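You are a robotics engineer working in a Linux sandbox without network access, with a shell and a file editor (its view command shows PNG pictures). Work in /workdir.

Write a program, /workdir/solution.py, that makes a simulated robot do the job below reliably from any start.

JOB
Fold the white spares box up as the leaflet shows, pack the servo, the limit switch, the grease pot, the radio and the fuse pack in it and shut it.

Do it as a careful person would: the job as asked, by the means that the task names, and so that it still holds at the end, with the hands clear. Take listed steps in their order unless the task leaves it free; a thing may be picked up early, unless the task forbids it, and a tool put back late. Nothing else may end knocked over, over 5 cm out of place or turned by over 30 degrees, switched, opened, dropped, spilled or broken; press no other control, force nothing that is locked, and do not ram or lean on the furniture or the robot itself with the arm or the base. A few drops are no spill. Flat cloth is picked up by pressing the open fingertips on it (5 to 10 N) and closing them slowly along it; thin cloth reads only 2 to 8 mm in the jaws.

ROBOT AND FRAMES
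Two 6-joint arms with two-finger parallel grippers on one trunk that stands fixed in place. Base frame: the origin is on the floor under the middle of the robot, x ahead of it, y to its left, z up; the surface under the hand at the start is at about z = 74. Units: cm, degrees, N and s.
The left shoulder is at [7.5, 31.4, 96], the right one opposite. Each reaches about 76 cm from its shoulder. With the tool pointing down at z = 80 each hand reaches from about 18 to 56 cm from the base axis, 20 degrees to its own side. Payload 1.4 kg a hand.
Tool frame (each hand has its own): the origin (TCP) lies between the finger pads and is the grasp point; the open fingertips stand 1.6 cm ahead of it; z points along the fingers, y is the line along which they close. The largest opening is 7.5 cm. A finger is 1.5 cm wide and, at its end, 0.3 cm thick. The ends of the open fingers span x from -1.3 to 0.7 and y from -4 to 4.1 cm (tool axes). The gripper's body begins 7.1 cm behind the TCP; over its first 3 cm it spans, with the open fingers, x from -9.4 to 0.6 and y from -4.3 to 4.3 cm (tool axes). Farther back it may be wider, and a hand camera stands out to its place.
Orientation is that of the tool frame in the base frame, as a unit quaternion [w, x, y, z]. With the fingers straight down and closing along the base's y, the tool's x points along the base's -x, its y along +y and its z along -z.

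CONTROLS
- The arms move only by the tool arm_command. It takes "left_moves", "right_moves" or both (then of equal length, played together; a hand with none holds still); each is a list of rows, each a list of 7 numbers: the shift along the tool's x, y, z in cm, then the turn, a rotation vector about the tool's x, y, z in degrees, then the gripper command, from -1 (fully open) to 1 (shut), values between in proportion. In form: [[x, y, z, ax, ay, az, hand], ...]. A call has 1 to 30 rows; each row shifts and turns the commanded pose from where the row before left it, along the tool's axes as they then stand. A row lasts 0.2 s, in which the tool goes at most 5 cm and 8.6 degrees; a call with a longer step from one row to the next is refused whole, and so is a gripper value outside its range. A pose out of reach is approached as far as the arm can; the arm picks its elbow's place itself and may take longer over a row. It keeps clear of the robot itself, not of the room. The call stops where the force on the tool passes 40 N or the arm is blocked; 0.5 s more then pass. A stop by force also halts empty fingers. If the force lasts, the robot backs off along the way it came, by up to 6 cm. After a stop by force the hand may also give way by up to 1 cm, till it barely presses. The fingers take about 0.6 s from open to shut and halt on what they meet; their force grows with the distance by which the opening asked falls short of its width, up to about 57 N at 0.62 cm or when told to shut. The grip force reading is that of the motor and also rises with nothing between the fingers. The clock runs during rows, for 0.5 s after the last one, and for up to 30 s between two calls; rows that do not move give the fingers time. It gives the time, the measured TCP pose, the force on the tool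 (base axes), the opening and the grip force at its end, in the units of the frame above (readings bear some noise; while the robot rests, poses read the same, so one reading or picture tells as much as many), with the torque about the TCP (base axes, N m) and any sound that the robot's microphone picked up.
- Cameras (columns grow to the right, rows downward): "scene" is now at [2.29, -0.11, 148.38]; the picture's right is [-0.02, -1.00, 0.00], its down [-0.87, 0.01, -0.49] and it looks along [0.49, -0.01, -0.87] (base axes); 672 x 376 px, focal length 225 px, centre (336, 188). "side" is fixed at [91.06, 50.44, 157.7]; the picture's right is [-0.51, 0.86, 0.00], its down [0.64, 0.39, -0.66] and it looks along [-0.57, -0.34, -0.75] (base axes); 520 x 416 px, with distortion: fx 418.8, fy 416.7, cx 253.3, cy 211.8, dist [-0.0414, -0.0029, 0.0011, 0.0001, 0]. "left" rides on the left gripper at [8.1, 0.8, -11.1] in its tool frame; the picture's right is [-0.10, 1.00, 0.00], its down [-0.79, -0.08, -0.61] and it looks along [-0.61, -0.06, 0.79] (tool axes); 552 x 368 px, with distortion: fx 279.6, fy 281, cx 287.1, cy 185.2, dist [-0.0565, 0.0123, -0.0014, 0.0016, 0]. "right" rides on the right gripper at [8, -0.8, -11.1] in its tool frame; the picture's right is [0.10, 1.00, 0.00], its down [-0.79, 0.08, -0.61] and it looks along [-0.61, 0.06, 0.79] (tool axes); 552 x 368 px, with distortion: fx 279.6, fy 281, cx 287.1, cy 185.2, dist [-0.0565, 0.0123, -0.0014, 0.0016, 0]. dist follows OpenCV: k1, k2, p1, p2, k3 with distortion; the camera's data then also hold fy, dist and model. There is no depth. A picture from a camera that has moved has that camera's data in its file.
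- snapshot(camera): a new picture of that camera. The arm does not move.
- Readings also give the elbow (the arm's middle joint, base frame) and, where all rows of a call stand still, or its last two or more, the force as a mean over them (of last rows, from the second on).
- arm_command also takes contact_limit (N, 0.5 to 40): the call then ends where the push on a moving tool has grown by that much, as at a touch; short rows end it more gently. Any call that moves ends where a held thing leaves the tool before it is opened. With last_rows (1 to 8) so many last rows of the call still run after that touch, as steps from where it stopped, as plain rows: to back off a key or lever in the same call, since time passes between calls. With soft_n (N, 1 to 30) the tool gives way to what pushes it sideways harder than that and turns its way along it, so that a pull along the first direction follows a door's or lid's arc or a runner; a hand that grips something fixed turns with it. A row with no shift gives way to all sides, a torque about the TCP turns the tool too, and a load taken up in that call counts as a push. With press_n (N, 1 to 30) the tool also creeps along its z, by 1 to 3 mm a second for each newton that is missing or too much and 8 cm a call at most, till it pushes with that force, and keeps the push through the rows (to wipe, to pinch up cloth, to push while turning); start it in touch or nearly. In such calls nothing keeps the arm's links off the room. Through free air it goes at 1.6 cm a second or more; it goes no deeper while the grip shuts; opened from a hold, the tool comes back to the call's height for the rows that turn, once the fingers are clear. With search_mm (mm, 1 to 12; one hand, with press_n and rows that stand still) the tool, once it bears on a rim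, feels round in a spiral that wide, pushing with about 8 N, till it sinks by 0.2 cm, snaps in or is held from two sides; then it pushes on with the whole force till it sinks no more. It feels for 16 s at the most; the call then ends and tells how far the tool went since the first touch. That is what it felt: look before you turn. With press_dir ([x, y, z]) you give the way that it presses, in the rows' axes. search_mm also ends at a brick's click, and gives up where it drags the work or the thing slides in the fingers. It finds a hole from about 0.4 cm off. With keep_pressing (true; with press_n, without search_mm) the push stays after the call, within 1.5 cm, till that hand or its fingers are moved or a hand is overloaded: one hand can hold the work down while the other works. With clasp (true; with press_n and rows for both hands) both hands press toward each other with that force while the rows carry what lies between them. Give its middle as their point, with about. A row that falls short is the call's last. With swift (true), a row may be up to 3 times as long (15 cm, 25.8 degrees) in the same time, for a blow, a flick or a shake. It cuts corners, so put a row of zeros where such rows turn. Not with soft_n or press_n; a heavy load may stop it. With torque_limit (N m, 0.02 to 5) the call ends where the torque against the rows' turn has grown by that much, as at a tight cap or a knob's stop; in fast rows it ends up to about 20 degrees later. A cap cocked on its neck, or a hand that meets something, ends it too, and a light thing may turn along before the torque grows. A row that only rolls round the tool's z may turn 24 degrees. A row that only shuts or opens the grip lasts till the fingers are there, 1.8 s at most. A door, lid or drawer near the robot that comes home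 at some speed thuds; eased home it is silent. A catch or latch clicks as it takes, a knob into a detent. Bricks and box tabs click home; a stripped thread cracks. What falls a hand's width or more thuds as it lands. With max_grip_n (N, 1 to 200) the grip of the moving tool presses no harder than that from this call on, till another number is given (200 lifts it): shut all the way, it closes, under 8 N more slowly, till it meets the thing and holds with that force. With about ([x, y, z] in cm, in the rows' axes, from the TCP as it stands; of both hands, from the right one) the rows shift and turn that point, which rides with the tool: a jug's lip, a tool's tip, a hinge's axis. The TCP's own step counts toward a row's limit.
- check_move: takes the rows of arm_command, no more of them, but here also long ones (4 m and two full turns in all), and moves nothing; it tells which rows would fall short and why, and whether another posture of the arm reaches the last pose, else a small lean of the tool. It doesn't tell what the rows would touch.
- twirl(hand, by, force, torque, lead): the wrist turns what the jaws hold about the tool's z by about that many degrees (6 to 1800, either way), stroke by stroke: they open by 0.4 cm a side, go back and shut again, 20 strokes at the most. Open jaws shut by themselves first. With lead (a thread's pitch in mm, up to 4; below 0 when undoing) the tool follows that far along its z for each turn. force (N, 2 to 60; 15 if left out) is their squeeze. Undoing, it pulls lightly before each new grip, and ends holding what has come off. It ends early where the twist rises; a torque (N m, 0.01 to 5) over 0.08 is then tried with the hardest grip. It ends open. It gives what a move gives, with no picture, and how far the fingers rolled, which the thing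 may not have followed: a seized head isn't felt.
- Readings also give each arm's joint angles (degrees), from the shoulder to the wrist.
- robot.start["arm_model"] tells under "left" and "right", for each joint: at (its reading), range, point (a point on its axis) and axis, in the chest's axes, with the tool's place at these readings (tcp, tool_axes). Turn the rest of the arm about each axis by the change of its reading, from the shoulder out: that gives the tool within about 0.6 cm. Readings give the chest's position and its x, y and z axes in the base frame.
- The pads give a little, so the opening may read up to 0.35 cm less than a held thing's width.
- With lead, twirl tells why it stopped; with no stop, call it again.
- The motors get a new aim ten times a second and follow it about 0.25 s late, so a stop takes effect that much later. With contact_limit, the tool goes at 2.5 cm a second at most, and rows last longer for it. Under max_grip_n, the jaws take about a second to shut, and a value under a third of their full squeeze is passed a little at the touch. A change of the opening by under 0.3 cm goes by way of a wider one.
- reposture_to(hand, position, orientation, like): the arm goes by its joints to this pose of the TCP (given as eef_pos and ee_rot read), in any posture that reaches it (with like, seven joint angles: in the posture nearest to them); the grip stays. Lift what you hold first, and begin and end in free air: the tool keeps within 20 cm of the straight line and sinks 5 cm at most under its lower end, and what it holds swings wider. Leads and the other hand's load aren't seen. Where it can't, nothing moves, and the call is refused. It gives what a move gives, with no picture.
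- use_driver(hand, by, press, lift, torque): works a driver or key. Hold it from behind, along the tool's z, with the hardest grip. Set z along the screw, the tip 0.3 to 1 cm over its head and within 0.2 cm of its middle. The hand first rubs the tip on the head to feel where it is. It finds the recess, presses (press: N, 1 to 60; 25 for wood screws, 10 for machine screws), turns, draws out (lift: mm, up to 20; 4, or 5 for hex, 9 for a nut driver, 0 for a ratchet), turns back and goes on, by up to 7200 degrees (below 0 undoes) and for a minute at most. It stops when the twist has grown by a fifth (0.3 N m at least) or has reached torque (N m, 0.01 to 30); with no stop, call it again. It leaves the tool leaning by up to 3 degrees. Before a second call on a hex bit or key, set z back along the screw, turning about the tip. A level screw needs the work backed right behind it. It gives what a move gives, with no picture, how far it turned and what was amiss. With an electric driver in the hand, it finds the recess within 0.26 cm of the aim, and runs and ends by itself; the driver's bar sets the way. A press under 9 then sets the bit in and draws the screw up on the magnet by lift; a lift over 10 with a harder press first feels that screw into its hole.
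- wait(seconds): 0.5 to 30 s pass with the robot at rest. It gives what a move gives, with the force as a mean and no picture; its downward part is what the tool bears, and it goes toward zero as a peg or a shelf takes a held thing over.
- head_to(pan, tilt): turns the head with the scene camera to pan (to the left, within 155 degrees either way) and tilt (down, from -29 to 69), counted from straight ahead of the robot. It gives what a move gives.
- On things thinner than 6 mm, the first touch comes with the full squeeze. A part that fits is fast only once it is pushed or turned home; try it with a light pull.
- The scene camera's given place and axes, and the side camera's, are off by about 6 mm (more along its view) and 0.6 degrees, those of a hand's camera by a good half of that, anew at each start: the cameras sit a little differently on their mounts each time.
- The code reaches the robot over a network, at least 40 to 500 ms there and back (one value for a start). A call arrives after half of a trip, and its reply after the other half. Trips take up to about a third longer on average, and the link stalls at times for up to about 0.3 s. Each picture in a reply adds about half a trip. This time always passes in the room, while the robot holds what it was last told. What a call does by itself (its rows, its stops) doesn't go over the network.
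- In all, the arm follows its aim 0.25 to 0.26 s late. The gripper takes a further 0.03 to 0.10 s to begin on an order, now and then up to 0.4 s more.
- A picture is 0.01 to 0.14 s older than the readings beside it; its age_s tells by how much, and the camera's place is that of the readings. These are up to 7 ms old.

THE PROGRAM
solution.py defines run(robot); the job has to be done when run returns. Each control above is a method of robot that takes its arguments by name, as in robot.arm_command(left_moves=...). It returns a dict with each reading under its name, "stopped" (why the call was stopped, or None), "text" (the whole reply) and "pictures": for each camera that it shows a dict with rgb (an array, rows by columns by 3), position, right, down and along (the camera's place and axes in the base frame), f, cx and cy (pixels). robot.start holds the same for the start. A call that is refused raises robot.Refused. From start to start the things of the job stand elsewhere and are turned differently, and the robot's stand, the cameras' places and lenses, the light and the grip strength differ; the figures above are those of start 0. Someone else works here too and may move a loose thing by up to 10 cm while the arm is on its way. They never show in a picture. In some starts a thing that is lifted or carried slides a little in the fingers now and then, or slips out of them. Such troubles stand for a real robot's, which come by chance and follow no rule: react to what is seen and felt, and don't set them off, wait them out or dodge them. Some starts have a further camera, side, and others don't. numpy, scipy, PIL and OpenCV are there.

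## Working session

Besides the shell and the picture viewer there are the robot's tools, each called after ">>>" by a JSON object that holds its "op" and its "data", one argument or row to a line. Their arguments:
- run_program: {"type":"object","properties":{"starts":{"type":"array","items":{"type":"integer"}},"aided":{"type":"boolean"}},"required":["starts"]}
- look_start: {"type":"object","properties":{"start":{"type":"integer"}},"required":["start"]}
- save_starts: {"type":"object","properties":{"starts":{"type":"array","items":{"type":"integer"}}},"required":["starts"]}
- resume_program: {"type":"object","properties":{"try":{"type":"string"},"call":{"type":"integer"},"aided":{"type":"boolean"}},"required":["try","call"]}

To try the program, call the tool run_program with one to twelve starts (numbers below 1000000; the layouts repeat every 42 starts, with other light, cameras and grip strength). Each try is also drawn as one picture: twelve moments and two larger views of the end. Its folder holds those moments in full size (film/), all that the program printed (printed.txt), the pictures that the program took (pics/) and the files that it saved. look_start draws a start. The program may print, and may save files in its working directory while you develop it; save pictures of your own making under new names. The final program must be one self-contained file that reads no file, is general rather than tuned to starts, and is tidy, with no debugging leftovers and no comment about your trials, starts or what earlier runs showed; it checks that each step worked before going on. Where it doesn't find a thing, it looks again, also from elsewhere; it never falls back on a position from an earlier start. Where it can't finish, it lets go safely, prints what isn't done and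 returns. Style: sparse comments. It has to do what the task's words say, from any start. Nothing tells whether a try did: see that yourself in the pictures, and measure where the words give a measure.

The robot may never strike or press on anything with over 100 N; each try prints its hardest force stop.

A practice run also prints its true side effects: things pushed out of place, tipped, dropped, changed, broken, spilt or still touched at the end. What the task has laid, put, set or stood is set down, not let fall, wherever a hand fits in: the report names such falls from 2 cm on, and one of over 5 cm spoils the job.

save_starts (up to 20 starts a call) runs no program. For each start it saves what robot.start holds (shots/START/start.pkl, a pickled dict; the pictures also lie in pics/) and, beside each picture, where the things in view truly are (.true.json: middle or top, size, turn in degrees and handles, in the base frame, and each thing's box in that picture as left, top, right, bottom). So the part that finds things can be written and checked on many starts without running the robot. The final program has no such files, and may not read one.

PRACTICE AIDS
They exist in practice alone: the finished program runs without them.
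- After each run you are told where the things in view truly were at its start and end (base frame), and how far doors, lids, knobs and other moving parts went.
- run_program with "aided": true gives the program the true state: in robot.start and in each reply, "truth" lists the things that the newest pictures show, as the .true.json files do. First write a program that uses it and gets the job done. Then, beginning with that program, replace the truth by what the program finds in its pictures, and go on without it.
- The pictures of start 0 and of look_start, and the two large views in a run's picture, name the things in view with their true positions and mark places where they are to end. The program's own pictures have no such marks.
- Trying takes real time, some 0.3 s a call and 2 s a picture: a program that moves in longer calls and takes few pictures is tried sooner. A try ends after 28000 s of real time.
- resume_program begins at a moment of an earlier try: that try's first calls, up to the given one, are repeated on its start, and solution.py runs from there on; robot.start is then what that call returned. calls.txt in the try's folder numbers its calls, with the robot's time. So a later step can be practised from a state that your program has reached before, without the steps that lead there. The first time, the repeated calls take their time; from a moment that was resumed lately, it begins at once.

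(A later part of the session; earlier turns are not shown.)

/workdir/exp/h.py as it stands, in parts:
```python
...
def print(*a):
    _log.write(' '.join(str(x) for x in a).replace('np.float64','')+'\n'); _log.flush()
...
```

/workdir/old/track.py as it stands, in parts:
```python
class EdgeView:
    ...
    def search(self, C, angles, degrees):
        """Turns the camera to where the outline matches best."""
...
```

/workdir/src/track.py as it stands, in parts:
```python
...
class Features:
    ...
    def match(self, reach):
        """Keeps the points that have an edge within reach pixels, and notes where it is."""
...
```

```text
truly, at the end (base frame, cm): white spares box middle [43.5, 12.5, 74.1], turned -18.0 degrees; servo middle [37.8, -12.6, 75.0], turned -4.0 degrees; white spares box inside top [43.6, 12.6, 74.3], turned -18.0 degrees; limit switch middle [58.1, -15.7, 74.9], turned -176.0 degrees; grease pot middle [44.9, -14.1, 75.2], turned -95.0 degrees; radio middle [40.2, 50.7, 75.0], turned 61.0 degrees; fuse pack middle [66.1, 46.6, 75.1], turned -115.0 degrees; white spares box right side middle [53.7, 9.1, 75.5], turned to 33.4 degrees (shut 90.0, open 0.0); white spares box right back ear middle [57.3, 20.1, 75.5], turned to 0.2 degrees (shut 90.0, open 0.0); white spares box back wall middle [47.2, 23.5, 74.2], turned to 0.0 degrees (shut 90.0, open 0.0); white spares box left side middle [34.8, 15.4, 76.6], turned to 78.5 degrees (shut 90.0, open 0.0); white spares box left back ear middle [38.5, 26.4, 76.5], turned to -1.0 degrees (shut 90.0, open 0.0); white spares box front wall middle [39.8, 1.5, 74.2], turned to 0.2 degrees (shut 90.0, open 0.0); white spares box right front ear middle [50.0, -2.0, 75.5], turned to 0.1 degrees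 (shut 90.0, open 0.0); white spares box left front ear middle [31.1, 4.2, 76.5], turned to -1.0 degrees (shut 90.0, open 0.0); white spares box wall top middle [39.0, -1.2, 74.2], turned to -0.0 degrees (shut 90.0, open 0.0)
truly, parts that move: white spares box left side turns from 90 (shut) to 0 (open) degrees: 0 at the start, 0 to 134.8 on the way, 78.5 at the end; white spares box left back ear turns from 90 (shut) to 0 (open) degrees: 0 at the start, -1.1 to 0.2 on the way, -1 at the end; white spares box left front ear turns from 90 (shut) to 0 (open) degrees: -0 at the start, -1.1 to -0 on the way, -1 at the end; white spares box left lid wing turns from 90 (shut) to 0 (open) degrees: 0 at the start, 0 to 0 on the way, 0 at the end; white spares box lid flap turns from 90 (shut) to 0 (open) degrees: 0 at the start, 0 to 0 on the way, 0 at the end; white spares box lid turns from 90 (shut) to 0 (open) degrees: 0 at the start, -0.3 to 0.1 on the way, 0.1 at the end; white spares box right lid wing turns from 90 (shut) to 0 (open) degrees: 0 at the start, 0 to 0.1 on the way, 0.1 at the end; white spares box back wall turns from 90 (shut) to 0 (open) degrees: -0 at the start, -0.1 to 0.3 on the way, 0 at the end
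Traceback (most recent call last):
  File "solution.py", line 2246, in run
    stage(); j.stage+=1; print('==== DONE',j.stage,text,j.robot.calls,time.strftime('%H:%M')); save(j,str(j.robot.calls),True)
    ~~~~~^^
  File "solution.py", line 1989, in fold_sides
    self.raise_flaps({'side+': (142, 75), 'side-': (142, 75)})
    ~~~~~~~~~~~~~~~~^^^^^^^^^^^^^^^^^^^^^^^^^^^^^^^^^^^^^^^^^^
  File "solution.py", line 1986, in raise_flaps
    self.raise_flap(name, *flaps.pop(name))
    ~~~~~~~~~~~~~~~^^^^^^^^^^^^^^^^^^^^^^^^
  File "solution.py", line 1513, in raise_flap
    raise Trouble(f'the {name} did not fold up')
<run_path>.Trouble: the side+ did not fold up

During handling of the above exception, another exception occurred:

Traceback (most recent call last):
  File "solution.py", line 2250, in run
    j.give_up()
    ~~~~~~~~~^^
  File "solution.py", line 2073, in give_up
    self.park()
    ~~~~~~~~~^^
  File "solution.py", line 927, in park
    self.travel(goals, max(16, self.height()), OPEN)
    ~~~~~~~~~~~^^^^^^^^^^^^^^^^^^^^^^^^^^^^^^^^^^^^^
  File "solution.py", line 810, in travel
    raise Trouble('a hand did not get where it was sent')
<run_path>.Trouble: a hand did not get where it was sent

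start 5: the program crashed; ended at 1450 s after 819 calls; force stops 7, the hardest at 50 N; side effects: spares kit switch was dropped, not set down; limit switch was let fall 8 cm into its place; picture: runs/072_start5/film.png
truly, at the start (base frame, cm): white spares box middle [39.0, -6.8, 74.1], turned -17.0 degrees; servo middle [29.0, -30.0, 75.0], turned -58.0 degrees; white spares box inside top [39.1, -6.6, 74.3], turned -17.0 degrees; limit switch middle [49.2, -29.0, 74.9], turned -99.0 degrees; grease pot middle [57.0, -28.5, 75.2], turned -71.0 degrees; radio middle [31.9, 42.8, 75.0], turned 162.0 degrees; fuse pack middle [41.2, 33.6, 75.1], turned 92.0 degrees; white spares box left back ear middle [31.9, 7.5, 74.1], turned to 0.0 degrees (shut 90.0, open 0.0); white spares box left lid wing middle [36.2, 18.2, 74.1], turned to 0.0 degrees (shut 90.0, open 0.0); battery cell middle [33.5, -47.5, 75.7], turned -90.0 degrees; battery cell middle [33.5, -53.0, 75.7], turned -90.0 degrees; line sensor middle [34.0, -41.5, 75.8], turned -90.0 degrees; white spares box back wall middle [42.5, 4.3, 74.1], turned to -0.0 degrees (shut 90.0, open 0.0); gear motor middle [33.0, -59.5, 75.9], turned -90.0 degrees; white spares box lid middle [45.8, 14.9, 74.1], turned to 0.0 degrees (shut 90.0, open 0.0); white spares box left side middle [28.4, -3.5, 74.1], turned to 0.0 degrees (shut 90.0, open 0.0)
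truly, at the end (base frame, cm): white spares box middle [38.9, -1.0, 74.1], turned -1.0 degrees; servo middle [33.1, -5.1, 75.3], turned -5.0 degrees; white spares box inside top [38.9, -0.8, 74.3], turned -1.0 degrees; limit switch middle [47.7, -19.3, 74.9], turned -67.0 degrees; grease pot middle [57.0, -28.5, 75.2], turned -71.0 degrees; radio middle [31.9, 42.8, 75.0], turned 162.0 degrees; fuse pack middle [40.9, 36.1, 75.1], turned 103.0 degrees; long spacer middle [45.0, -41.4, 76.3], turned -90.0 degrees; white spares box inner wall middle [38.7, -15.7, 79.1], turned to 37.8 degrees (shut 90.0, open 0.0); long spacer middle [45.0, -45.6, 76.3], turned -90.0 degrees; line sensor middle [34.0, -41.5, 75.8], turned -90.0 degrees; white spares box wall top middle [38.7, -14.8, 76.5], turned to 11.4 degrees (shut 90.0, open 0.0); white spares box right front ear middle [45.1, -10.3, 77.2], turned to 83.2 degrees (shut 90.0, open 0.0); long spacer middle [45.0, -49.8, 76.3], turned -90.0 degrees; white spares box front wall middle [38.7, -12.4, 75.2], turned to 26.1 degrees (shut 90.0, open 0.0); battery cell middle [33.5, -47.5, 75.7], turned -90.0 degrees
truly, parts that move: white spares box left back ear turns from 90 (shut) to 0 (open) degrees: 0 at the start, 0 to 156.9 on the way, 89.1 at the end; white spares box left lid wing turns from 90 (shut) to 0 (open) degrees: 0 at the start, 0 to 159.9 on the way, 94.3 at the end; white spares box back wall turns from 90 (shut) to 0 (open) degrees: -0 at the start, -0.4 to 2.6 on the way, -0 at the end; white spares box lid turns from 90 (shut) to 0 (open) degrees: 0 at the start, -0.1 to 0.3 on the way, 0 at the end; white spares box left side turns from 90 (shut) to 0 (open) degrees: 0 at the start, 0 to 132.7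 on the way, 66.5 at the end; white spares box lid flap turns from 90 (shut) to 0 (open) degrees: 0 at the start, 0 to 120.2 on the way, 69.8 at the end; white spares box right lid wing turns from 90 (shut) to 0 (open) degrees: 0 at the start, 0 to 165.5 on the way, 98.4 at the end; white spares box right back ear turns from 90 (shut) to 0 (open) degrees: 0 at the start, -8.7 to 0 on the way, -0.4 at the end
Traceback (most recent call last):
  File "solution.py", line 2246, in run
    stage(); j.stage+=1; print('==== DONE',j.stage,text,j.robot.calls,time.strftime('%H:%M')); save(j,str(j.robot.calls),True)
    ~~~~~^^
  File "solution.py", line 2037, in pack_parts
    self.pack(name)
    ~~~~~~~~~^^^^^^
  File "solution.py", line 1801, in pack
    self.stow(name, way)
    ~~~~~~~~~^^^^^^^^^^^
  File "solution.py", line 1761, in stow
    self.take_stock(self.look(arm).views[0].picture, 8)
                    ~~~~~~~~~^^^^^
  File "solution.py", line 2234, in _look4
    f=_look3(j,*a,**k); save(j,str(j.robot.calls),True); return f
  File "solution.py", line 2170, in _look2
    f=_look(j,*a,**k); report(j,'look '+' '.join(x.hand for x in a)+' '+','.join(k.get('changed') or ()),f); return f
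  File "solution.py", line 1006, in look
    raise Trouble('the box was not made out')
<run_path>.Trouble: the box was not made out

During handling of the above exception, another exception occurred:

Traceback (most recent call last):
  File "solution.py", line 2250, in run
    j.give_up()
    ~~~~~~~~~^^
  File "solution.py", line 2073, in give_up
    self.park()
    ~~~~~~~~~^^
  File "solution.py", line 927, in park
    self.travel(goals, max(16, self.height()), OPEN)
    ~~~~~~~~~~~^^^^^^^^^^^^^^^^^^^^^^^^^^^^^^^^^^^^^
  File "solution.py", line 810, in travel
    raise Trouble('a hand did not get where it was sent')
<run_path>.Trouble: a hand did not get where it was sent

start 7: the program crashed; ended at 933 s after 448 calls; force stops 0; side effects: none; picture: runs/072_start7/film.png
truly, at the start (base frame, cm): white spares box middle [46.0, 3.2, 74.1], turned 23.0 degrees; servo middle [42.2, -24.1, 75.0], turned 16.0 degrees; white spares box inside top [45.9, 3.4, 74.3], turned 23.0 degrees; limit switch middle [49.8, -24.2, 74.9], turned -43.0 degrees; grease pot middle [63.5, -23.5, 75.2], turned -46.0 degrees; radio middle [39.2, 47.9, 75.0], turned 8.0 degrees; fuse pack middle [61.1, 45.5, 75.1], turned -174.0 degrees; white spares box left side middle [35.7, -1.1, 74.1], turned to 0.0 degrees (shut 90.0, open 0.0); white spares box left front ear middle [40.3, -11.9, 74.1], turned to -0.0 degrees (shut 90.0, open 0.0); white spares box left back ear middle [31.3, 9.6, 74.1], turned to 0.0 degrees (shut 90.0, open 0.0); white spares box front wall middle [50.5, -7.5, 74.1], turned to -0.0 degrees (shut 90.0, open 0.0); white spares box wall top middle [51.6, -10.1, 74.1], turned to -0.0 degrees (shut 90.0, open 0.0); white spares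 box inner wall middle [52.6, -12.6, 74.1], turned to 0.0 degrees (shut 90.0, open 0.0); white spares box back wall middle [41.5, 13.9, 74.1], turned to -0.0 degrees (shut 90.0, open 0.0); white spares box lid flap middle [33.1, 34.0, 74.1], turned to 0.0 degrees (shut 90.0, open 0.0); white spares box right side middle [56.3, 7.5, 74.1], turned to 0.0 degrees (shut 90.0, open 0.0)
truly, at the end (base frame, cm): white spares box middle [40.5, 0.3, 74.1], turned -17.0 degrees; servo middle [42.2, -24.1, 75.0], turned 16.0 degrees; white spares box inside top [40.5, 0.5, 74.3], turned -17.0 degrees; limit switch middle [49.8, -24.2, 74.9], turned -43.0 degrees; grease pot middle [63.5, -23.5, 75.2], turned -46.0 degrees; radio middle [39.2, 47.9, 75.0], turned 8.0 degrees; fuse pack middle [61.1, 45.5, 75.1], turned -174.0 degrees; battery cell middle [38.5, -48.0, 75.7], turned -90.0 degrees; battery cell middle [38.5, -42.5, 75.7], turned -90.0 degrees; gear motor middle [38.0, -54.5, 75.9], turned -90.0 degrees; line sensor middle [39.0, -36.5, 75.8], turned -90.0 degrees; parts board middle [43.5, -46.5, 75.0], turned -90.0 degrees; rover wheel middle [49.0, -55.5, 77.6], turned -172.0 degrees; long spacer middle [50.0, -49.0, 76.3], turned -90.0 degrees; long spacer middle [50.0, -44.8, 76.3], turned -90.0 degrees; long spacer middle [50.0, -40.6, 76.3], turned -90.0 degrees
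truly, parts that move: white spares box left side turns from 90 (shut) to 0 (open) degrees: 0 at the start, 0 to 132 on the way, 7.8 at the end; white spares box left front ear turns from 90 (shut) to 0 (open) degrees: -0 at the start, -0.1 to 158.6 on the way, 124 at the end; white spares box left back ear turns from 90 (shut) to 0 (open) degrees: 0 at the start, -0.2 to 157.5 on the way, 85.2 at the end; white spares box front wall turns from 90 (shut) to 0 (open) degrees: -0 at the start, -0.9 to 139.4 on the way, 122.3 at the end; white spares box wall top turns from 90 (shut) to 0 (open) degrees: -0 at the start, -1.2 to 16.2 on the way, 4.5 at the end; white spares box inner wall turns from 90 (shut) to 0 (open) degrees: 0 at the start, -0.4 to 76.9 on the way, 40 at the end; white spares box back wall turns from 90 (shut) to 0 (open) degrees: -0 at the start, -1.1 to 0.7 on the way, 0 at the end; white spares box lid flap turns from 90 (shut) to 0 (open) degrees: 0 at the start, 0 to 0.2 on the way, 0.2 at the end
Traceback (most recent call last):
  File "solution.py", line 2246, in run
    stage(); j.stage+=1; print('==== DONE',j.stage,text,j.robot.calls,time.strftime('%H:%M')); save(j,str(j.robot.calls),True)
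    ~~~~~^^
  File "solution.py", line 2019, in fold_front
    steps += [lifting_ways(arm, self.angles)] * flat
             ~~~~~~~~~~~~~~~~~~~~~~~~~~~~~~~~~^~~~~~
TypeError: can't multiply sequence by non-int of type 'numpy.bool'

start 8: the program crashed; ended at 903 s after 468 calls; force stops 0; side effects: none; picture: runs/072_start8/film.png
truly, at the start (base frame, cm): white spares box middle [38.2, -1.4, 74.1], turned 8.0 degrees; servo middle [39.1, -28.1, 75.0], turned -159.0 degrees; white spares box inside top [38.2, -1.3, 74.3], turned 8.0 degrees; limit switch middle [49.4, -25.6, 74.9], turned -12.0 degrees; grease pot middle [29.1, -28.0, 75.2], turned -99.0 degrees; radio middle [38.4, 48.0, 75.0], turned 158.0 degrees; fuse pack middle [50.3, 45.1, 75.1], turned -131.0 degrees; white spares box left front ear middle [28.9, -14.6, 74.1], turned to -0.0 degrees (shut 90.0, open 0.0); white spares box front wall middle [39.9, -12.9, 74.1], turned to -0.0 degrees (shut 90.0, open 0.0); white spares box wall top middle [40.2, -15.7, 74.1], turned to -0.0 degrees (shut 90.0, open 0.0); white spares box inner wall middle [40.6, -18.4, 74.1], turned to 0.0 degrees (shut 90.0, open 0.0); white spares box left side middle [27.2, -3.0, 74.1], turned to 0.0 degrees (shut 90.0, open 0.0); white spares box lid flap middle [33.6, 31.6, 74.1], turned to 0.0 degrees (shut 90.0, open 0.0); white spares box right front ear middle [50.9, -11.5, 74.1], turned to -0.0 degrees (shut 90.0, open 0.0); white spares box left back ear middle [25.6, 8.5, 74.1], turned to 0.0 degrees (shut 90.0, open 0.0); white spares box right side middle [49.2, 0.1, 74.1], turned to 0.0 degrees (shut 90.0, open 0.0)
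truly, at the end (base frame, cm): white spares box middle [38.2, 1.8, 74.2], turned -10.0 degrees; servo middle [39.1, -28.1, 75.0], turned -159.0 degrees; white spares box inside top [38.2, 1.9, 74.3], turned -10.0 degrees; limit switch middle [49.4, -25.6, 74.9], turned -12.0 degrees; grease pot middle [29.1, -28.0, 75.2], turned -99.0 degrees; radio middle [38.4, 48.0, 75.0], turned 158.0 degrees; fuse pack middle [50.3, 45.1, 75.1], turned -131.0 degrees; battery cell middle [33.5, -47.5, 75.7], turned -90.0 degrees; battery cell middle [33.5, -53.0, 75.7], turned -90.0 degrees; line sensor middle [34.0, -41.5, 75.8], turned -90.0 degrees; gear motor middle [33.0, -59.5, 75.9], turned -90.0 degrees; parts board middle [38.5, -51.5, 75.0], turned -90.0 degrees; long spacer middle [45.0, -45.6, 76.3], turned -90.0 degrees; long spacer middle [45.0, -49.8, 76.3], turned -90.0 degrees; long spacer middle [45.0, -41.4, 76.3], turned -90.0 degrees; long spacer middle [45.0, -54.0, 76.3], turned -90.0 degrees
truly, parts that move: white spares box left front ear turns from 90 (shut) to 0 (open) degrees: -0 at the start, -0.1 to 167.1 on the way, 104.4 at the end; white spares box front wall turns from 90 (shut) to 0 (open) degrees: -0 at the start, -0.6 to 109.6 on the way, 60.1 at the end; white spares box wall top turns from 90 (shut) to 0 (open) degrees: -0 at the start, -0.9 to 25.7 on the way, 11.9 at the end; white spares box inner wall turns from 90 (shut) to 0 (open) degrees: 0 at the start, -0.5 to 154.7 on the way, 89.9 at the end; white spares box left side turns from 90 (shut) to 0 (open) degrees: 0 at the start, 0 to 129.3 on the way, 61.8 at the end; white spares box lid flap turns from 90 (shut) to 0 (open) degrees: 0 at the start, 0 to 0.1 on the way, 0.1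 at the end; white spares box right front ear turns from 90 (shut) to 0 (open) degrees: -0 at the start, -4.8 to 142.9 on the way, 104.5 at the end; white spares box left back ear turns from 90 (shut) to 0 (open) degrees: 0 at the start, 0 to 157.6 on the way, 90.5 at the end
Traceback (most recent call last):
  File "solution.py", line 2246, in run
    stage(); j.stage+=1; print('==== DONE',j.stage,text,j.robot.calls,time.strftime('%H:%M')); save(j,str(j.robot.calls),True)
    ~~~~~^^
  File "solution.py", line 2019, in fold_front
    steps += [lifting_ways(arm, self.angles)] * flat
             ~~~~~~~~~~~~~~~~~~~~~~~~~~~~~~~~~^~~~~~
TypeError: can't multiply sequence by non-int of type 'numpy.bool'

start 10: the program crashed; ended at 1015 s after 504 calls; force stops 0; side effects: none; picture: runs/072_start10/film.png
truly, at the start (base frame, cm): white spares box middle [43.2, 4.8, 74.1], turned 14.0 degrees; servo middle [34.3, -28.9, 75.0], turned 135.0 degrees; white spares box inside top [43.2, 5.0, 74.3], turned 14.0 degrees; limit switch middle [36.7, -19.7, 74.9], turned 120.0 degrees; grease pot middle [43.6, -20.0, 75.2], turned 162.0 degrees; radio middle [52.0, 41.1, 75.0], turned -84.0 degrees; fuse pack middle [40.7, 48.5, 75.1], turned 166.0 degrees; white spares box left front ear middle [35.2, -9.2, 74.1], turned to -0.0 degrees (shut 90.0, open 0.0); white spares box lid middle [37.8, 26.9, 74.1], turned to 0.0 degrees (shut 90.0, open 0.0); white spares box back wall middle [40.4, 16.1, 74.1], turned to -0.0 degrees (shut 90.0, open 0.0); white spares box left lid wing middle [27.9, 24.8, 74.1], turned to 0.0 degrees (shut 90.0, open 0.0); white spares box left side middle [32.4, 2.2, 74.1], turned to 0.0 degrees (shut 90.0, open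 0.0); white spares box left back ear middle [29.7, 13.4, 74.1], turned to 0.0 degrees (shut 90.0, open 0.0); white spares box right lid wing middle [47.6, 29.6, 74.1], turned to 0.0 degrees (shut 90.0, open 0.0); white spares box right back ear middle [51.2, 18.7, 74.1], turned to 0.0 degrees (shut 90.0, open 0.0); white spares box front wall middle [46.0, -6.5, 74.1], turned to -0.0 degrees (shut 90.0, open 0.0)
truly, at the end (base frame, cm): white spares box middle [35.9, 3.6, 74.1], turned -6.0 degrees; servo middle [34.3, -28.9, 75.0], turned 135.0 degrees; white spares box inside top [35.9, 3.7, 74.3], turned -6.0 degrees; limit switch middle [30.1, -20.1, 74.9], turned 117.0 degrees; grease pot middle [43.6, -20.0, 75.2], turned 162.0 degrees; radio middle [52.0, 41.1, 75.0], turned -84.0 degrees; fuse pack middle [40.7, 48.5, 75.1], turned 166.0 degrees; battery cell middle [38.5, -47.5, 75.7], turned -90.0 degrees; battery cell middle [38.5, -53.0, 75.7], turned -90.0 degrees; line sensor middle [39.0, -41.5, 75.8], turned -90.0 degrees; gear motor middle [38.0, -59.5, 75.9], turned -90.0 degrees; white spares box lid flap middle [39.3, 36.8, 74.2], turned to 0.1 degrees (shut 90.0, open 0.0); parts board middle [43.5, -51.5, 75.0], turned -90.0 degrees; white spares box left lid wing middle [28.2, 27.5, 74.2], turned to 0.0 degrees (shut 90.0, open 0.0); long spacer middle [50.0, -49.8, 76.3], turned -90.0 degrees; long spacer middle [50.0, -45.6, 76.3], turned -90.0 degrees
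truly, parts that move: white spares box left front ear turns from 90 (shut) to 0 (open) degrees: -0 at the start, -0.2 to 140.7 on the way, 84.1 at the end; white spares box lid turns from 90 (shut) to 0 (open) degrees: 0 at the start, -0.3 to 0.3 on the way, -0.1 at the end; white spares box back wall turns from 90 (shut) to 0 (open) degrees: -0 at the start, -0.2 to 2.2 on the way, 0.1 at the end; white spares box left lid wing turns from 90 (shut) to 0 (open) degrees: 0 at the start, 0 to 0 on the way, 0 at the end; white spares box left side turns from 90 (shut) to 0 (open) degrees: 0 at the start, 0 to 130.9 on the way, 78 at the end; white spares box left back ear turns from 90 (shut) to 0 (open) degrees: 0 at the start, 0 to 157.9 on the way, 90.9 at the end; white spares box right lid wing turns from 90 (shut) to 0 (open) degrees: 0 at the start, 0 to 0.1 on the way, 0.1 at the end; white spares box right back ear turns from 90 (shut) to 0 (open) degrees: 0 at the start, -4.2 to 151.2 on the way, 86.8 at the end
Traceback (most recent call last):
  File "solution.py", line 2246, in run
    stage(); j.stage+=1; print('==== DONE',j.stage,text,j.robot.calls,time.strftime('%H:%M')); save(j,str(j.robot.calls),True)
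    ~~~~~^^
  File "solution.py", line 2019, in fold_front
    steps += [lifting_ways(arm, self.angles)] * flat
             ~~~~~~~~~~~~~~~~~~~~~~~~~~~~~~~~~^~~~~~
TypeError: can't multiply sequence by non-int of type 'numpy.bool'

start 33: the program crashed; ended at 967 s after 494 calls; force stops 2, the hardest at 40 N; side effects: none; picture: runs/072_start33/film.png
truly, at the start (base frame, cm): white spares box middle [50.3, 18.9, 74.1], turned -179.0 degrees; servo middle [44.4, -21.8, 75.0], turned 23.0 degrees; white spares box inside top [50.3, 18.7, 74.3], turned -179.0 degrees; limit switch middle [53.3, -21.8, 74.9], turned 143.0 degrees; grease pot middle [63.9, -18.4, 75.2], turned -21.0 degrees; radio middle [59.9, 51.3, 75.0], turned -21.0 degrees; fuse pack middle [68.7, 41.5, 75.1], turned -70.0 degrees; battery cell middle [43.5, -42.5, 75.7], turned -90.0 degrees; white spares box right side middle [39.2, 18.6, 74.1], turned to 0.0 degrees (shut 90.0, open 0.0); battery cell middle [43.5, -48.0, 75.7], turned -90.0 degrees; line sensor middle [44.0, -36.5, 75.8], turned -90.0 degrees; white spares box right front ear middle [38.9, 30.3, 74.1], turned to -0.0 degrees (shut 90.0, open 0.0); gear motor middle [43.0, -54.5, 75.9], turned -90.0 degrees; parts board middle [48.5, -46.5, 75.0], turned -90.0 degrees; white spares box right back ear middle [39.5, 7.0, 74.1], turned to 0.0 degrees (shut 90.0, open 0.0); white spares box front wall middle [50.0, 30.5, 74.1], turned to -0.0 degrees (shut 90.0, open 0.0)
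truly, at the end (base frame, cm): white spares box middle [43.2, 20.1, 74.1], turned -162.0 degrees; servo middle [44.4, -21.8, 75.0], turned 23.0 degrees; white spares box inside top [43.3, 19.9, 74.3], turned -162.0 degrees; limit switch middle [53.3, -21.8, 74.9], turned 143.0 degrees; grease pot middle [63.9, -18.4, 75.2], turned -21.0 degrees; radio middle [59.9, 51.3, 75.0], turned -21.0 degrees; fuse pack middle [68.7, 41.5, 75.1], turned -70.0 degrees; battery cell middle [43.5, -48.0, 75.7], turned -90.0 degrees; gear motor middle [43.0, -54.5, 75.9], turned -90.0 degrees; battery cell middle [43.5, -42.5, 75.7], turned -90.0 degrees; white spares box wall top middle [39.6, 31.2, 78.7], turned to 11.2 degrees (shut 90.0, open 0.0); white spares box inner wall middle [40.2, 29.1, 79.8], turned to 90.2 degrees (shut 90.0, open 0.0); line sensor middle [44.0, -36.5, 75.8], turned -90.0 degrees; white spares box right front ear middle [33.7, 25.6, 77.7], turned to 102.9 degrees (shut 90.0, open 0.0); white spares box front wall middle [40.0, 29.9, 76.3], turned to 60.1 degrees (shut 90.0, open 0.0); parts board middle [48.5, -46.5, 75.0], turned -90.0 degrees
truly, parts that move: white spares box right side turns from 90 (shut) to 0 (open) degrees: 0 at the start, 0 to 129 on the way, 62 at the end; white spares box right front ear turns from 90 (shut) to 0 (open) degrees: -0 at the start, -0 to 165.4 on the way, 102.9 at the end; white spares box right back ear turns from 90 (shut) to 0 (open) degrees: 0 at the start, 0 to 156.8 on the way, 90.5 at the end; white spares box front wall turns from 90 (shut) to 0 (open) degrees: -0 at the start, -0.2 to 109.3 on the way, 60.1 at the end; white spares box inner wall turns from 90 (shut) to 0 (open) degrees: 0 at the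 start, -0.9 to 154.5 on the way, 90.2 at the end; white spares box left side turns from 90 (shut) to 0 (open) degrees: 0 at the start, 0 to 133.3 on the way, 62.8 at the end; white spares box left front ear turns from 90 (shut) to 0 (open) degrees: -0 at the start, -0 to 140.4 on the way, 102 at the end; white spares box wall top turns from 90 (shut) to 0 (open) degrees: -0 at the start, -1.4 to 25.7 on the way, 11.2 at the end
Traceback (most recent call last):
  File "solution.py", line 2246, in run
    stage(); j.stage+=1; print('==== DONE',j.stage,text,j.robot.calls,time.strftime('%H:%M')); save(j,str(j.robot.calls),True)
    ~~~~~^^
  File "solution.py", line 2019, in fold_front
    steps += [lifting_ways(arm, self.angles)] * flat
             ~~~~~~~~~~~~~~~~~~~~~~~~~~~~~~~~~^~~~~~
TypeError: can't multiply sequence by non-int of type 'numpy.bool'

start 39: the program crashed; ended at 889 s after 440 calls; force stops 0; side effects: none; picture: runs/072_start39/film.png
truly, at the start (base frame, cm): white spares box middle [45.5, 4.5, 74.1], turned -20.0 degrees; servo middle [49.1, -23.4, 75.0], turned 117.0 degrees; white spares box inside top [45.5, 4.6, 74.3], turned -20.0 degrees; limit switch middle [40.7, -19.0, 74.9], turned 152.0 degrees; grease pot middle [73.3, -16.0, 75.2], turned 152.0 degrees; radio middle [56.4, 45.4, 75.0], turned -35.0 degrees; fuse pack middle [37.8, 50.0, 75.1], turned 30.0 degrees; white spares box left front ear middle [31.0, -2.7, 74.1], turned to -0.0 degrees (shut 90.0, open 0.0); white spares box wall top middle [40.5, -9.1, 74.1], turned to -0.0 degrees (shut 90.0, open 0.0); white spares box inner wall middle [39.6, -11.6, 74.1], turned to 0.0 degrees (shut 90.0, open 0.0); white spares box front wall middle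 [41.5, -6.4, 74.1], turned to -0.0 degrees (shut 90.0, open 0.0); white spares box left side middle [35.0, 8.3, 74.1], turned to 0.0 degrees (shut 90.0, open 0.0); white spares box right front ear middle [51.8, -10.4, 74.1], turned to -0.0 degrees (shut 90.0, open 0.0); white spares box right side middle [55.9, 0.6, 74.1], turned to 0.0 degrees (shut 90.0, open 0.0); white spares box left back ear middle [39.0, 19.2, 74.1], turned to 0.0 degrees (shut 90.0, open 0.0); white spares box back wall middle [49.5, 15.4, 74.1], turned to -0.0 degrees (shut 90.0, open 0.0)
truly, at the end (base frame, cm): white spares box middle [43.2, 5.4, 74.2], turned -13.0 degrees; servo middle [49.1, -23.4, 75.0], turned 117.0 degrees; white spares box inside top [43.2, 5.6, 74.3], turned -13.0 degrees; limit switch middle [40.7, -19.0, 74.9], turned 152.0 degrees; grease pot middle [73.3, -16.0, 75.2], turned 152.0 degrees; radio middle [56.4, 45.4, 75.0], turned -35.0 degrees; fuse pack middle [37.8, 50.0, 75.1], turned 30.0 degrees; white spares box left lid wing middle [38.5, 30.2, 74.2], turned to 0.0 degrees (shut 90.0, open 0.0); battery cell middle [43.5, -42.5, 75.7], turned -90.0 degrees; line sensor middle [44.0, -36.5, 75.8], turned -90.0 degrees; battery cell middle [43.5, -48.0, 75.7], turned -90.0 degrees; gear motor middle [43.0, -54.5, 75.9], turned -90.0 degrees; white spares box left back ear middle [38.6, 15.5, 77.3], turned to 91.2 degrees (shut 90.0, open 0.0); parts board middle [48.5, -46.5, 75.0], turned -90.0 degrees; white spares box lid middle [48.3, 27.6, 74.1], turned to 0.0 degrees (shut 90.0, open 0.0); white spares box left side middle [34.0, 7.5, 76.5], turned to 72.5 degrees (shut 90.0, open 0.0)
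truly, parts that move: white spares box left front ear turns from 90 (shut) to 0 (open) degrees: -0 at the start, -0 to -0 on the way, 0 at the end; white spares box wall top turns from 90 (shut) to 0 (open) degrees: -0 at the start, -0 to 0.7 on the way, 0.7 at the end; white spares box inner wall turns from 90 (shut) to 0 (open) degrees: 0 at the start, 0 to 0 on the way, -0 at the end; white spares box front wall turns from 90 (shut) to 0 (open) degrees: -0 at the start, -0.1 to 0.3 on the way, -0 at the end; white spares box left side turns from 90 (shut) to 0 (open) degrees: 0 at the start, 0 to 130.5 on the way, 72.5 at the end; white spares box right front ear turns from 90 (shut) to 0 (open) degrees: -0 at the start, -0 to 141.8 on the way, 81.4 at the end; white spares box right side turns from 90 (shut) to 0 (open) degrees: 0 at the start, 0 to 129.9 on the way, 61.2 at the end; white spares box left back ear turns from 90 (shut) to 0 (open) degrees: 0 at the start, 0 to 157.6 on the way, 91.2 at the end
Traceback (most recent call last):
  File "solution.py", line 2246, in run
    stage(); j.stage+=1; print('==== DONE',j.stage,text,j.robot.calls,time.strftime('%H:%M')); save(j,str(j.robot.calls),True)
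    ~~~~~^^
  File "solution.py", line 2007, in fold_ears
    raise Trouble('the ears did not fold in')
<run_path>.Trouble: the ears did not fold in

During handling of the above exception, another exception occurred:

Traceback (most recent call last):
  File "solution.py", line 2250, in run
    j.give_up()
    ~~~~~~~~~^^
  File "solution.py", line 2073, in give_up
    self.park()
    ~~~~~~~~~^^
  File "solution.py", line 927, in park
    self.travel(goals, max(16, self.height()), OPEN)
    ~~~~~~~~~~~^^^^^^^^^^^^^^^^^^^^^^^^^^^^^^^^^^^^^
  File "solution.py", line 810, in travel
    raise Trouble('a hand did not get where it was sent')
<run_path>.Trouble: a hand did not get where it was sent
```

```bash
cd /workdir && cat lg && for s in 13 2 4; do echo "=== $s"; ./lg runs/072_start$s 2>&1 | grep -v '^  File\|^    \|Traceback' | cut -c1-210 | tail -32; done
```

```text
#!/bin/bash
# latest log without the box-body angles
d=${1:-$(ls -d /workdir/runs/* | sort | tail -1)}; echo $d
sed -E 's/(front|roll|side[+-]|(front|back) ear[+-])=[-0-9]+\/[-0-9]+\?? //g' $d/log.txt | cut -c1-${W:-330}; grep -A30 Traceback $d/printed.txt | tail -12
=== 13
[65] sweep side+ left at 8 side 1 pitch 0 top 42 spot [8.65 6.  ]
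[80 213r] look left side+ B=(40.9,1.6,17.9) true(41.8,1.6,18) share 0.89
[80] sweep side+ left at 39 side 1 pitch 0 top 42 spot [8.65 6.  ]
[100 258r] look left side+ B=(41.0,1.7,17.8) true(41.9,1.6,18) share 0.88
[100] sweep side- left at 0 side -1 pitch 0 top 29 spot [-8.65  6.  ]
[119 297r] look left side- B=(41.0,1.6,17.8) true(41.9,1.6,17) share 0.85
[119] sweep side- left at 17 side -1 pitch 12 top 42 spot [-8.65  6.  ]
[137 332r] look left side- B=(40.9,1.7,17.7) true(41.8,1.6,17) share 0.84
[137] sweep side- left at 45 side -1 pitch 12 top 42 spot [-8.65  6.  ]
[156 373r] look left side- B=(40.7,1.7,17.7) true(41.6,1.6,17) share 0.87
==== DONE 2 fold up the side walls 156 16:13
[156] ear back ear+ left
[176 432r] look left back ear+ B=(40.0,1.5,19.8) true(41.2,1.3,19) share 0.91
[176] ear back ear- right
[195 486r] look right back ear- B=(40.1,1.6,19.7) true(41.0,1.2,19) share 0.90
[195] ear front ear- right
[216 547r] look right front ear- B=(40.1,1.4,20.0) true(41.2,1.3,20) share 0.90
[216] ear front ear+ right
[237 608r] look right front ear+ B=(40.3,1.3,20.1) true(41.2,1.2,20) share 0.82
[237] ear front ear+ right
[255 661r] look right front ear+ B=(40.3,1.2,20.2) true(41.2,1.2,20) share 0.87
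[255] ear front ear+ right
[276 724r] look right front ear+ B=(40.3,1.2,20.2) true(41.2,1.2,20) share 0.90
[276] ear front ear+ right
[297 788r] look right front ear+ B=(40.3,1.3,20.2) true(41.2,1.2,20) share 0.89
[297] ear front ear+ right
[319 852r] look right front ear+ B=(40.3,1.2,20.2) true(41.2,1.2,20) share 0.89
[319] ear front ear+ right
[340 915r] look right front ear+ B=(40.3,1.2,20.2) true(41.2,1.2,20) share 0.88
[340] ear front ear+ right
[362 986r] look right front ear+ B=(40.3,1.3,20.2) true(41.2,1.2,20) share 0.90
STOP the ears did not fold in
=== 2
[114] sweep side- right at 35 side -1 pitch -12 top 33 spot [-8.65 -6.  ]
[133 355r] look right side- B=(44.1,-4.5,4.2) true(44.3,-4.0,4) share 0.88
[133] sweep side- left at 67 side -1 pitch 24 top 35 spot [-8.65  6.  ]
[156 413r] look left side- B=(43.8,-4.5,3.8) true(44.2,-4.0,4) share 0.84
[156] sweep side- right at 74 side -1 pitch -12 top 35 spot [-8.65 -6.  ]
[177 466r] look right side- B=(43.8,-4.4,4.2) true(44.1,-4.0,4) share 0.90
[177] sweep side- left at 70 side -1 pitch 24 top 35 spot [-8.65  6.  ]
[198 514r] look left side- B=(43.3,-4.6,3.7) true(43.7,-4.0,4) share 0.90
[198] sweep side+ right at 0 side 1 pitch 0 top 29 spot [ 8.65 -6.  ]
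[217 562r] look right side+ B=(43.4,-4.5,3.7) true(43.6,-4.0,4) share 0.84
[217] sweep side+ right at 4 side 1 pitch 0 top 29 spot [ 8.65 -6.  ]
[234 604r] look right side+ B=(43.3,-4.4,3.6) true(43.5,-4.0,4) share 0.85
[234] sweep side+ right at 11 side 1 pitch 0 top 42 spot [ 8.65 -6.  ]
[250 646r] look right side+ B=(44.1,-4.1,3.9) true(44.3,-3.6,4) share 0.81
[250] sweep side+ right at 11 side 1 pitch -12 top 42 spot [ 8.65 -6.  ]
[265 689r] look right side+ B=(44.4,-3.7,4.0) true(44.6,-3.2,4) share 0.79
[265] sweep side+ right at 17 side 1 pitch -12 top 42 spot [ 8.65 -6.  ]
   !! 275 stopped in row 5 (right hand): the held thing left the tool; the commanded pose is now the measured one []
[281 735r] look right side+ B=(43.7,-3.7,2.8) true(43.9,-3.1,3) share 0.79
[281] sweep side+ right at 23 side 1 pitch -12 top 42 spot [ 8.65 -6.  ]
[299 784r] look right side+ B=(43.3,-3.5,1.6) true(43.5,-3.0,2) share 0.81
[299] sweep side+ right at 31 side 1 pitch 0 top 42 spot [ 8.65 -6.  ]
[318 841r] look right side+ B=(44.5,-3.3,2.5) true(44.7,-2.8,3) share 0.76
[318] sweep side+ right at 63 side 1 pitch 0 top 35 spot [ 8.65 -6.  ]
[340 909r] look right side+ B=(45.1,-3.1,2.8) true(45.3,-2.5,3) share 0.75
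STOP the side+ did not fold up
   !! 345 None left hand out of reach, approached as far as the arm can: row 5 (row 5: joint 4 at its end (1 is at the shoulder); short by 0.7 cm and 0.0 degrees)
   !! 347 None right hand out of reach, approached as far as the arm can: row 6 (row 6: joint 4 at its end (1 is at the shoulder); short by 1.0 cm and 0.0 degrees)
   !! 350 None left hand out of reach, approached as far as the arm can: row 5 (row 5: joint 4 at its end (1 is at the shoulder); short by 2.4 cm and 0.0 degrees)
   !! 353 None left hand out of reach, approached as far as the arm can: row 1 (row 1: joint 4 at its end (1 is at the shoulder); short by 1.2 cm and 0.0 degrees)
   !! 356 None left hand out of reach, approached as far as the arm can: row 1 (row 1: joint 4 at its end (1 is at the shoulder); short by 1.3 cm and 0.0 degrees)
<run_path>.Trouble: a hand did not get where it was sent
=== 4
[101 246r] look right side- B=(45.9,10.9,-12.3) true(46.1,11.9,-11) share 0.89
[101] sweep side- right at 42 side 1 pitch 24 top 33 spot [-8.65 -6.  ]
[121 289r] look right side- B=(45.9,11.1,-12.4) true(46.1,11.9,-11) share 0.94
[121] slide to (43.9,11.1,-18)
[135 316r] look left  B=(44.5,11.0,-17.4) true(44.5,11.9,-16) share 0.98
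[135] sweep side- right at 70 side 1 pitch 24 top 35 spot [-8.65 -6.  ]
[156 360r] look right side- B=(44.3,11.0,-17.6) true(44.4,11.9,-16) share 0.91
[156] sweep side+ right at 0 side -1 pitch 24 top 29 spot [ 8.65 -6.  ]
[175 393r] look right side+ B=(44.3,11.2,-17.5) true(44.4,12.0,-16) share 0.93
[175] sweep side+ right at 1 side -1 pitch 24 top 29 spot [ 8.65 -6.  ]
[191 423r] look right side+ B=(44.4,11.3,-17.4) true(44.4,12.1,-16) share 0.94
[191] sweep side+ right at 2 side -1 pitch 24 top 29 spot [ 8.65 -6.  ]
[209 454r] look right side+ B=(44.3,11.5,-17.5) true(44.4,12.2,-16) share 0.95
[209] sweep side+ right at 1 side -1 pitch 24 top 29 spot [ 8.65 -6.  ]
[227 489r] look right side+ B=(44.3,11.4,-17.7) true(44.4,12.2,-17) share 0.96
[227] sweep side+ right at 1 side -1 pitch 24 top 29 spot [ 8.65 -6.  ]
[247 528r] look right side+ B=(44.3,11.6,-17.5) true(44.4,12.3,-17) share 0.95
[247] sweep side+ right at 11 side -1 pitch 24 top 42 spot [ 8.65 -6.  ]
   !! 259 stopped in row 5 (right hand): the held thing left the tool; the commanded pose is now the measured one []
[265 567r] look right side+ B=(43.6,11.6,-19.2) true(43.5,12.4,-18) share 0.94
[265] sweep side+ left at 22 side -1 pitch 0 top 42 spot [8.65 0.  ]
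[284 616r] look left side+ B=(43.6,11.6,-19.7) true(43.5,12.5,-18) share 0.87
[284] sweep side+ left at 32 side -1 pitch 0 top 42 spot [8.65 0.  ]
   !! 291 stopped in row 3 (left hand): the force on the tool passed its limit at 40 N (the readings are from after the  []
[295 633r] look left side+ B=(43.1,11.6,-20.0) true(43.5,12.5,-18) share 0.84
STOP the side+ did not fold up
   !! 300 None left hand out of reach, approached as far as the arm can: row 2 (row 2: joint 4 at its end (1 is at the shoulder); short by 1.1 cm and 0.0 degrees)
   !! 302 None right hand out of reach, approached as far as the arm can: row 6 (row 6: joint 4 at its end (1 is at the shoulder); short by 0.9 cm and 0.0 degrees)
   !! 305 None right hand out of reach, approached as far as the arm can: row 5 (row 5: joint 4 at its end (1 is at the shoulder); short by 1.2 cm and 0.0 degrees)
   !! 308 None right hand out of reach, approached as far as the arm can: row 1 (row 1: joint 4 at its end (1 is at the shoulder); short by 1.3 cm and 0.0 degrees)
   !! 311 None right hand out of reach, approached as far as the arm can: row 1 (row 1: joint 4 at its end (1 is at the shoulder); short by 1.8 cm and 0.0 degrees)
<run_path>.Trouble: a hand did not get where it was sent
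```

```bash
cd /workdir && cat > sm <<'E'
#!/usr/bin/env python3
"""compact view of logs: ./sm 072 [starts...]"""
import sys,glob,re
pre=sys.argv[1]; ds=sorted(glob.glob(f'/workdir/runs/{pre}*'),key=lambda d:int(d.split('start')[1]))
if len(sys.argv)>2: ds=[d for d in ds if d.split('start')[1] in sys.argv[2:]]
AB=lambda n:n.replace('front ear','fe').replace('back ear','be').replace('side','s').replace('wing','w')
for d in ds:
    out=[]; lastw=None
    for l in open(d+'/log.txt'):
        l=l.rstrip()
        m=re.match(r'\[(\d+)\] sweep (\S+) (\w)\w+ at (\S+) side (\S+) pitch (\S+)',l)
        if m:
            if lastw!=m[2]: out.append(f'[{m[1]}]{AB(m[2])}:')
            lastw=m[2]; out.append(f'{m[3]}{m[6] if m[6]!="0" else ""}'); continue
        m=re.match(r'\[(\d+) \d+r\] look (?:left|right)? ?(.*?) ?B=\((.*?)\)(.*) share (\S+)',l)
        if m:
            ang=dict(re.findall(r'((?:front|back) ear[+-]|[a-z]+[+-]?)=(\S+)',m[4]))
            s=','.join(ang.get(n,'0') for n in m[2].split(',') if n)
            s=re.sub(r'(-?\d+)/(-?\d+)(\??)',lambda k:k[0] if abs(int(k[1])-int(k[2]))>5 and not k[3] else k[1],s)
            if float(m[5])<0.7: s+=f'(sh{m[5]})'
            if s: out.append('→'+s)
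            continue
        m=re.match(r'\[(\d+)\] slide to \((.*)\)',l)
        if m: out.append(f'>({m[2]})'); continue
        m=re.match(r'\[(\d+)\] (.*)',l)
        if m:
            t=m[2]
            if t.startswith('close'):
                k=re.search(r'merit (\S+)',t); out.append('m'+k[1]); continue
            lastw=None; out.append(f'[{m[1]}]'+AB(t).replace(' left','L').replace(' right','R').replace('ear ','')); continue
        if l.startswith('===='): out.append('|'+l.split()[2]+'|'); continue
        m=re.match(r'\s+!! (\d+) (.*)',l)
        if m:
            t=m[2]; k='lost' if 'held thing' in t else 'FORCE' if 'force on' in t else 'reach' if 'out of reach' in t else t[:70]
            if k!='lost': out.append(f'!{m[1]}{k}')
            continue
        m=re.match(r'\s+♪ (\d+) (.*)',l)
        if m: out.append('♪'+re.sub(r"heard: |[\[\]']",'',m[2])[:24]); continue
        if l.startswith(('STOP','   MOVED','REFUSED','NOTE')): out.append(l.strip()[:110])
    p=open(d+'/printed.txt').read().strip().split('\n')
    if any('Traceback' in x for x in p): out.append('CRASH '+p[-1][:80])
    print(d.split('/')[-1][4:]+':',' '.join(out).replace(' →','→'))
E
chmod +x sm; ./sm 072 | sed -E 's/(![0-9]+reach ){2,}/!reach.. /g'
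```

```text
start0: |1| [45]s+: l→5 l→21 l !94FORCE→46 l→78 [117]s-: l→18 l→18 l→44 l→76 |2| [195]be+L→85 [215]fe-R→82 [236]fe+R→80 >(38.0,12.8,9) [268]be-L→91 |3| [289]roll: l12→10/0 l12→12/2 l12→9/3 l12→9 l12→19 >(31.8,16.4,-15) [393]lift front→39,41 [406]tuck→86,169(sh0.60) [474]seat→(sh0.62) |4| [495]w+: l !508FORCE→6/13(sh0.62) l→34(sh0.64) l→111(sh0.62) [551]w-: l→10(sh0.64) l→28(sh0.63) l→75(sh0.56) l→96(sh0.53) [634]flap: l→25(sh0.54) l→57(sh0.56) |5| [671]grasp servoR (12, np.True_) m1.42 [674]grasp servoR (12, np.True_) m1.30→(sh0.49)→(sh0.57) m0.52 [699]grasp limit switchR (12, False) m1.27→(sh0.45)→(sh0.46)→(sh0.47)→(sh0.50)→(sh0.50) m0.75 [747]grasp grease potR (0, np.True_) m1.67 MOVED 756 limit switch [35.3, 2.8, 81.1] [34.0, 5.6, 75.2]→(sh0.45)→(sh0.43)→(sh0.46)→(sh0.47)→(sh0.56) m0.91 [800]grasp radioL (0, np.True_) m1.00 [803]grasp radioL (0, np.True_) m1.47 STOP the box was not made out !reach.. CRASH <run_path>.Trouble: a hand did not get where it was sent
start1: |1| [45]s+: r12→13 r12→22 r12→28 r12→37 l→67 l→76 [153]s-: r→6 r→22 r12→37 r24 !220FORCE→38 r24→75 r24→76 |2| [266]be-L→91 [284]be+L→90 [305]fe+R→83 >(43.1,0.2,4) [336]fe-R→82 |3| [356]roll: r12→2 r12→8/15 r24→28 >(39.2,1.8,-16) [448]lift front→34/46,51/34 [461]tuck→52,65 CRASH TypeError: can't multiply sequence by non-int of type 'numpy.bool'
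start2: |1| [45]s-: l-12→8 l-12→21 >(42.8,-5.5,1) r-12→35 r-12→67 l24→74 r-12→70 l24→77 [198]s+: r→4 r→11 r→11 r-12→17 r-12→23 r-12→31 r→63 r→72 STOP the side+ did not fold up !reach.. CRASH <run_path>.Trouble: a hand did not get where it was sent
start3: |1| [45]s+: r→5 r !76FORCE→14 r12→39 r12 !115FORCE→74 r→79 [137]s-: r→8 r→21 r12→36 r24→75 r12→76 |2| [236]be-L→91 [255]fe+R→79 >(43.6,-4.2,-3) [284]fe-R→83 >(40.0,-1.4,2) [314]be+L→85 |3| [333]roll: r12→5 r12→9 r24→18 >(38.7,-3.7,-9) [415]lift front→40/46,47/38 [429]tuck→52,93 CRASH TypeError: can't multiply sequence by non-int of type 'numpy.bool'
start4: |1| [45]s-: l→5 l→20 r24 !95FORCE→42 r24→70 >(43.9,11.1,-18) r24→78 [156]s+: r24→0 r24→0 r24→0 r24→0 r24→11 r24→22 l→32 l !291FORCE→34 STOP the side+ did not fold up !reach.. CRASH <run_path>.Trouble: a hand did not get where it was sent
start5: |1| [45]s+: r !58FORCE→6 r→24 r→55 r→77 [117]s-: r→9 r→37 r→75 r→78 |2| [191]be-L→91 [211]fe+R→81 >(34.1,-6.3,-11) [242]be+L→-5 [265]be+L→90/-1 >(36.8,-5.9,-6) [296]fe-R→83 |3| [317]roll: r12 MOVED 319 servo [29.0, -30.0, 75.0] [25.9, -30.4, 75.0]→3 r12→6 r12→14 r12→23 [412]lift front→39/45,42/33 [427]tuck !464FORCE !465FORCE !466FORCE !468FORCE !469FORCE MOVED 479 box [38.0, -5.9, 74.1] [40.1, -3.8, 74.1]→72,179 [486]seat MOVED 488 box [40.1, -3.4, 74.2] [41.1, -0.4, 74.2] MOVED 506 box [41.9, 0.9, 74.2] [42.8, 1.2, 77.1] MOVED 509 box [42.6, 1.0, 77.1] [42.3, -0.1, 74.1]→(sh0.63) |4| [510]w-: l→13 l-12→33 >(40.0,-8.7,-6)→(sh0.69) l→76 l-12→94 [597]w+: l→-3 l→3 l→26 l !654FORCE→26 l→39 l→81 l→99 [720]flap: l→15 l→37 l→71 |5| [770]grasp servoR (0, np.True_) m1.17 [774]grasp servoR (-15, np.True_) m0.95 m1.22 [794]grasp limit switchR (0, False) m0.76 MOVED 801 servo [36.7, -15.0, 75.3] [32.8, -5.3, 79.0] MOVED 801 box [42.8, -11.3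, 74.2] [38.5, -1.2, 77.2] STOP the box was not made out !808reach MOVED 809 servo [33.1, -5.0, 78.8] [33.1, -5.1, 75.3] MOVED 809 box [38.9, -1.0, 77.0] [38.9, -1.0, 74.1] !reach.. CRASH <run_path>.Trouble: a hand did not get where it was sent
start7: |1| [45]s+: l12→18 l12→42 l12→77 [101]s-: l→14 l24→32 l24→72 l12→76 |2| [182]be+L→89 [202]be-R→91 [222]fe-R→83 >(42.7,-0.0,11) [254]fe+R→83 |3| [275]roll: r12→5 r12→10 r12→21 >(40.3,-0.3,-17) [363]lift front→36/47,48/33 [376]tuck !441reach→93,31(sh0.64) CRASH TypeError: can't multiply sequence by non-int of type 'numpy.bool'
start8: |1| [45]s+: r→5 r→22 r→42 r→75 [115]s-: l→7 l→18 l12→40 l12→74 l12→74 l12→75 |2| [229]be+L→87 [250]be-R→91 [271]fe-R→82 [290]fe+R→80 |3| [312]roll: r12→4 r12→12 r12→24 >(36.5,1.0,-10) [399]lift front→46,33 [413]tuck→57,102 CRASH TypeError: can't multiply sequence by non-int of type 'numpy.bool'
start10: |1| [45]s+: l→-0 l→17 l→44 l→71 l→76 [138]s-: l→8 l→13 l12→30 l12→59 l→73 l12→75 l12→76 |2| [271]be+L→88 [293]be-R→92 [310]fe-R→82 [330]fe+R→82 |3| [352]roll: r12→8 r24→23 >(34.9,4.1,-3) [415]lift front MOVED 416 limit switch [36.7, -19.7, 74.9] [31.5, -20.0, 74.9]→35/43,46/35 [428]tuck→52,81 CRASH TypeError: can't multiply sequence by non-int of type 'numpy.bool'
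start13: |1| [45]s+: l→8 l→39 l→76 [100]s-: l→17 l12→45 l12→76 |2| [156]be+L→84 [176]be-R→90 [195]fe-R→82 [216]fe+R→-4 [237]fe+R→-2 [255]fe+R→0 [276]fe+R→0 [297]fe+R→0 [319]fe+R→0 [340]fe+R→0 STOP the ears did not fold in
start33: |1| [45]s+: l→7 l→14 l-12→26 >(44.7,18.5,180) l→41 l→69 l-12→76 [165]s-: l→0 l→15 l→34 l !222FORCE→35 l→69 l !259FORCE→79 |2| [262]be+L→91 [282]fe-L→81 [302]fe+L→82 >(42.8,20.9,178) [335]be-L→85 |3| [354]roll: l12→4 l12→19 >(41.9,19.6,-161) [420]lift front→42,40/34 [433]tuck→56,106(sh0.69) CRASH TypeError: can't multiply sequence by non-int of type 'numpy.bool'
start39: |1| [45]s+: r24→4 r24→22 r24→29 r24→58 r24→76 [136]s-: l→11 r24→34 r24→76 |2| [196]be-L→91 [216]fe+R→82 >(42.1,6.5,-13) [249]be+L→-5 [273]be+L→-4 [294]be+L→-4 [315]be+L→-4 [338]be+L→-5 [359]be+L→-4 [381]be+L→-4 [403]be+L→3 STOP the ears did not fold in !reach.. CRASH <run_path>.Trouble: a hand did not get where it was sent
```

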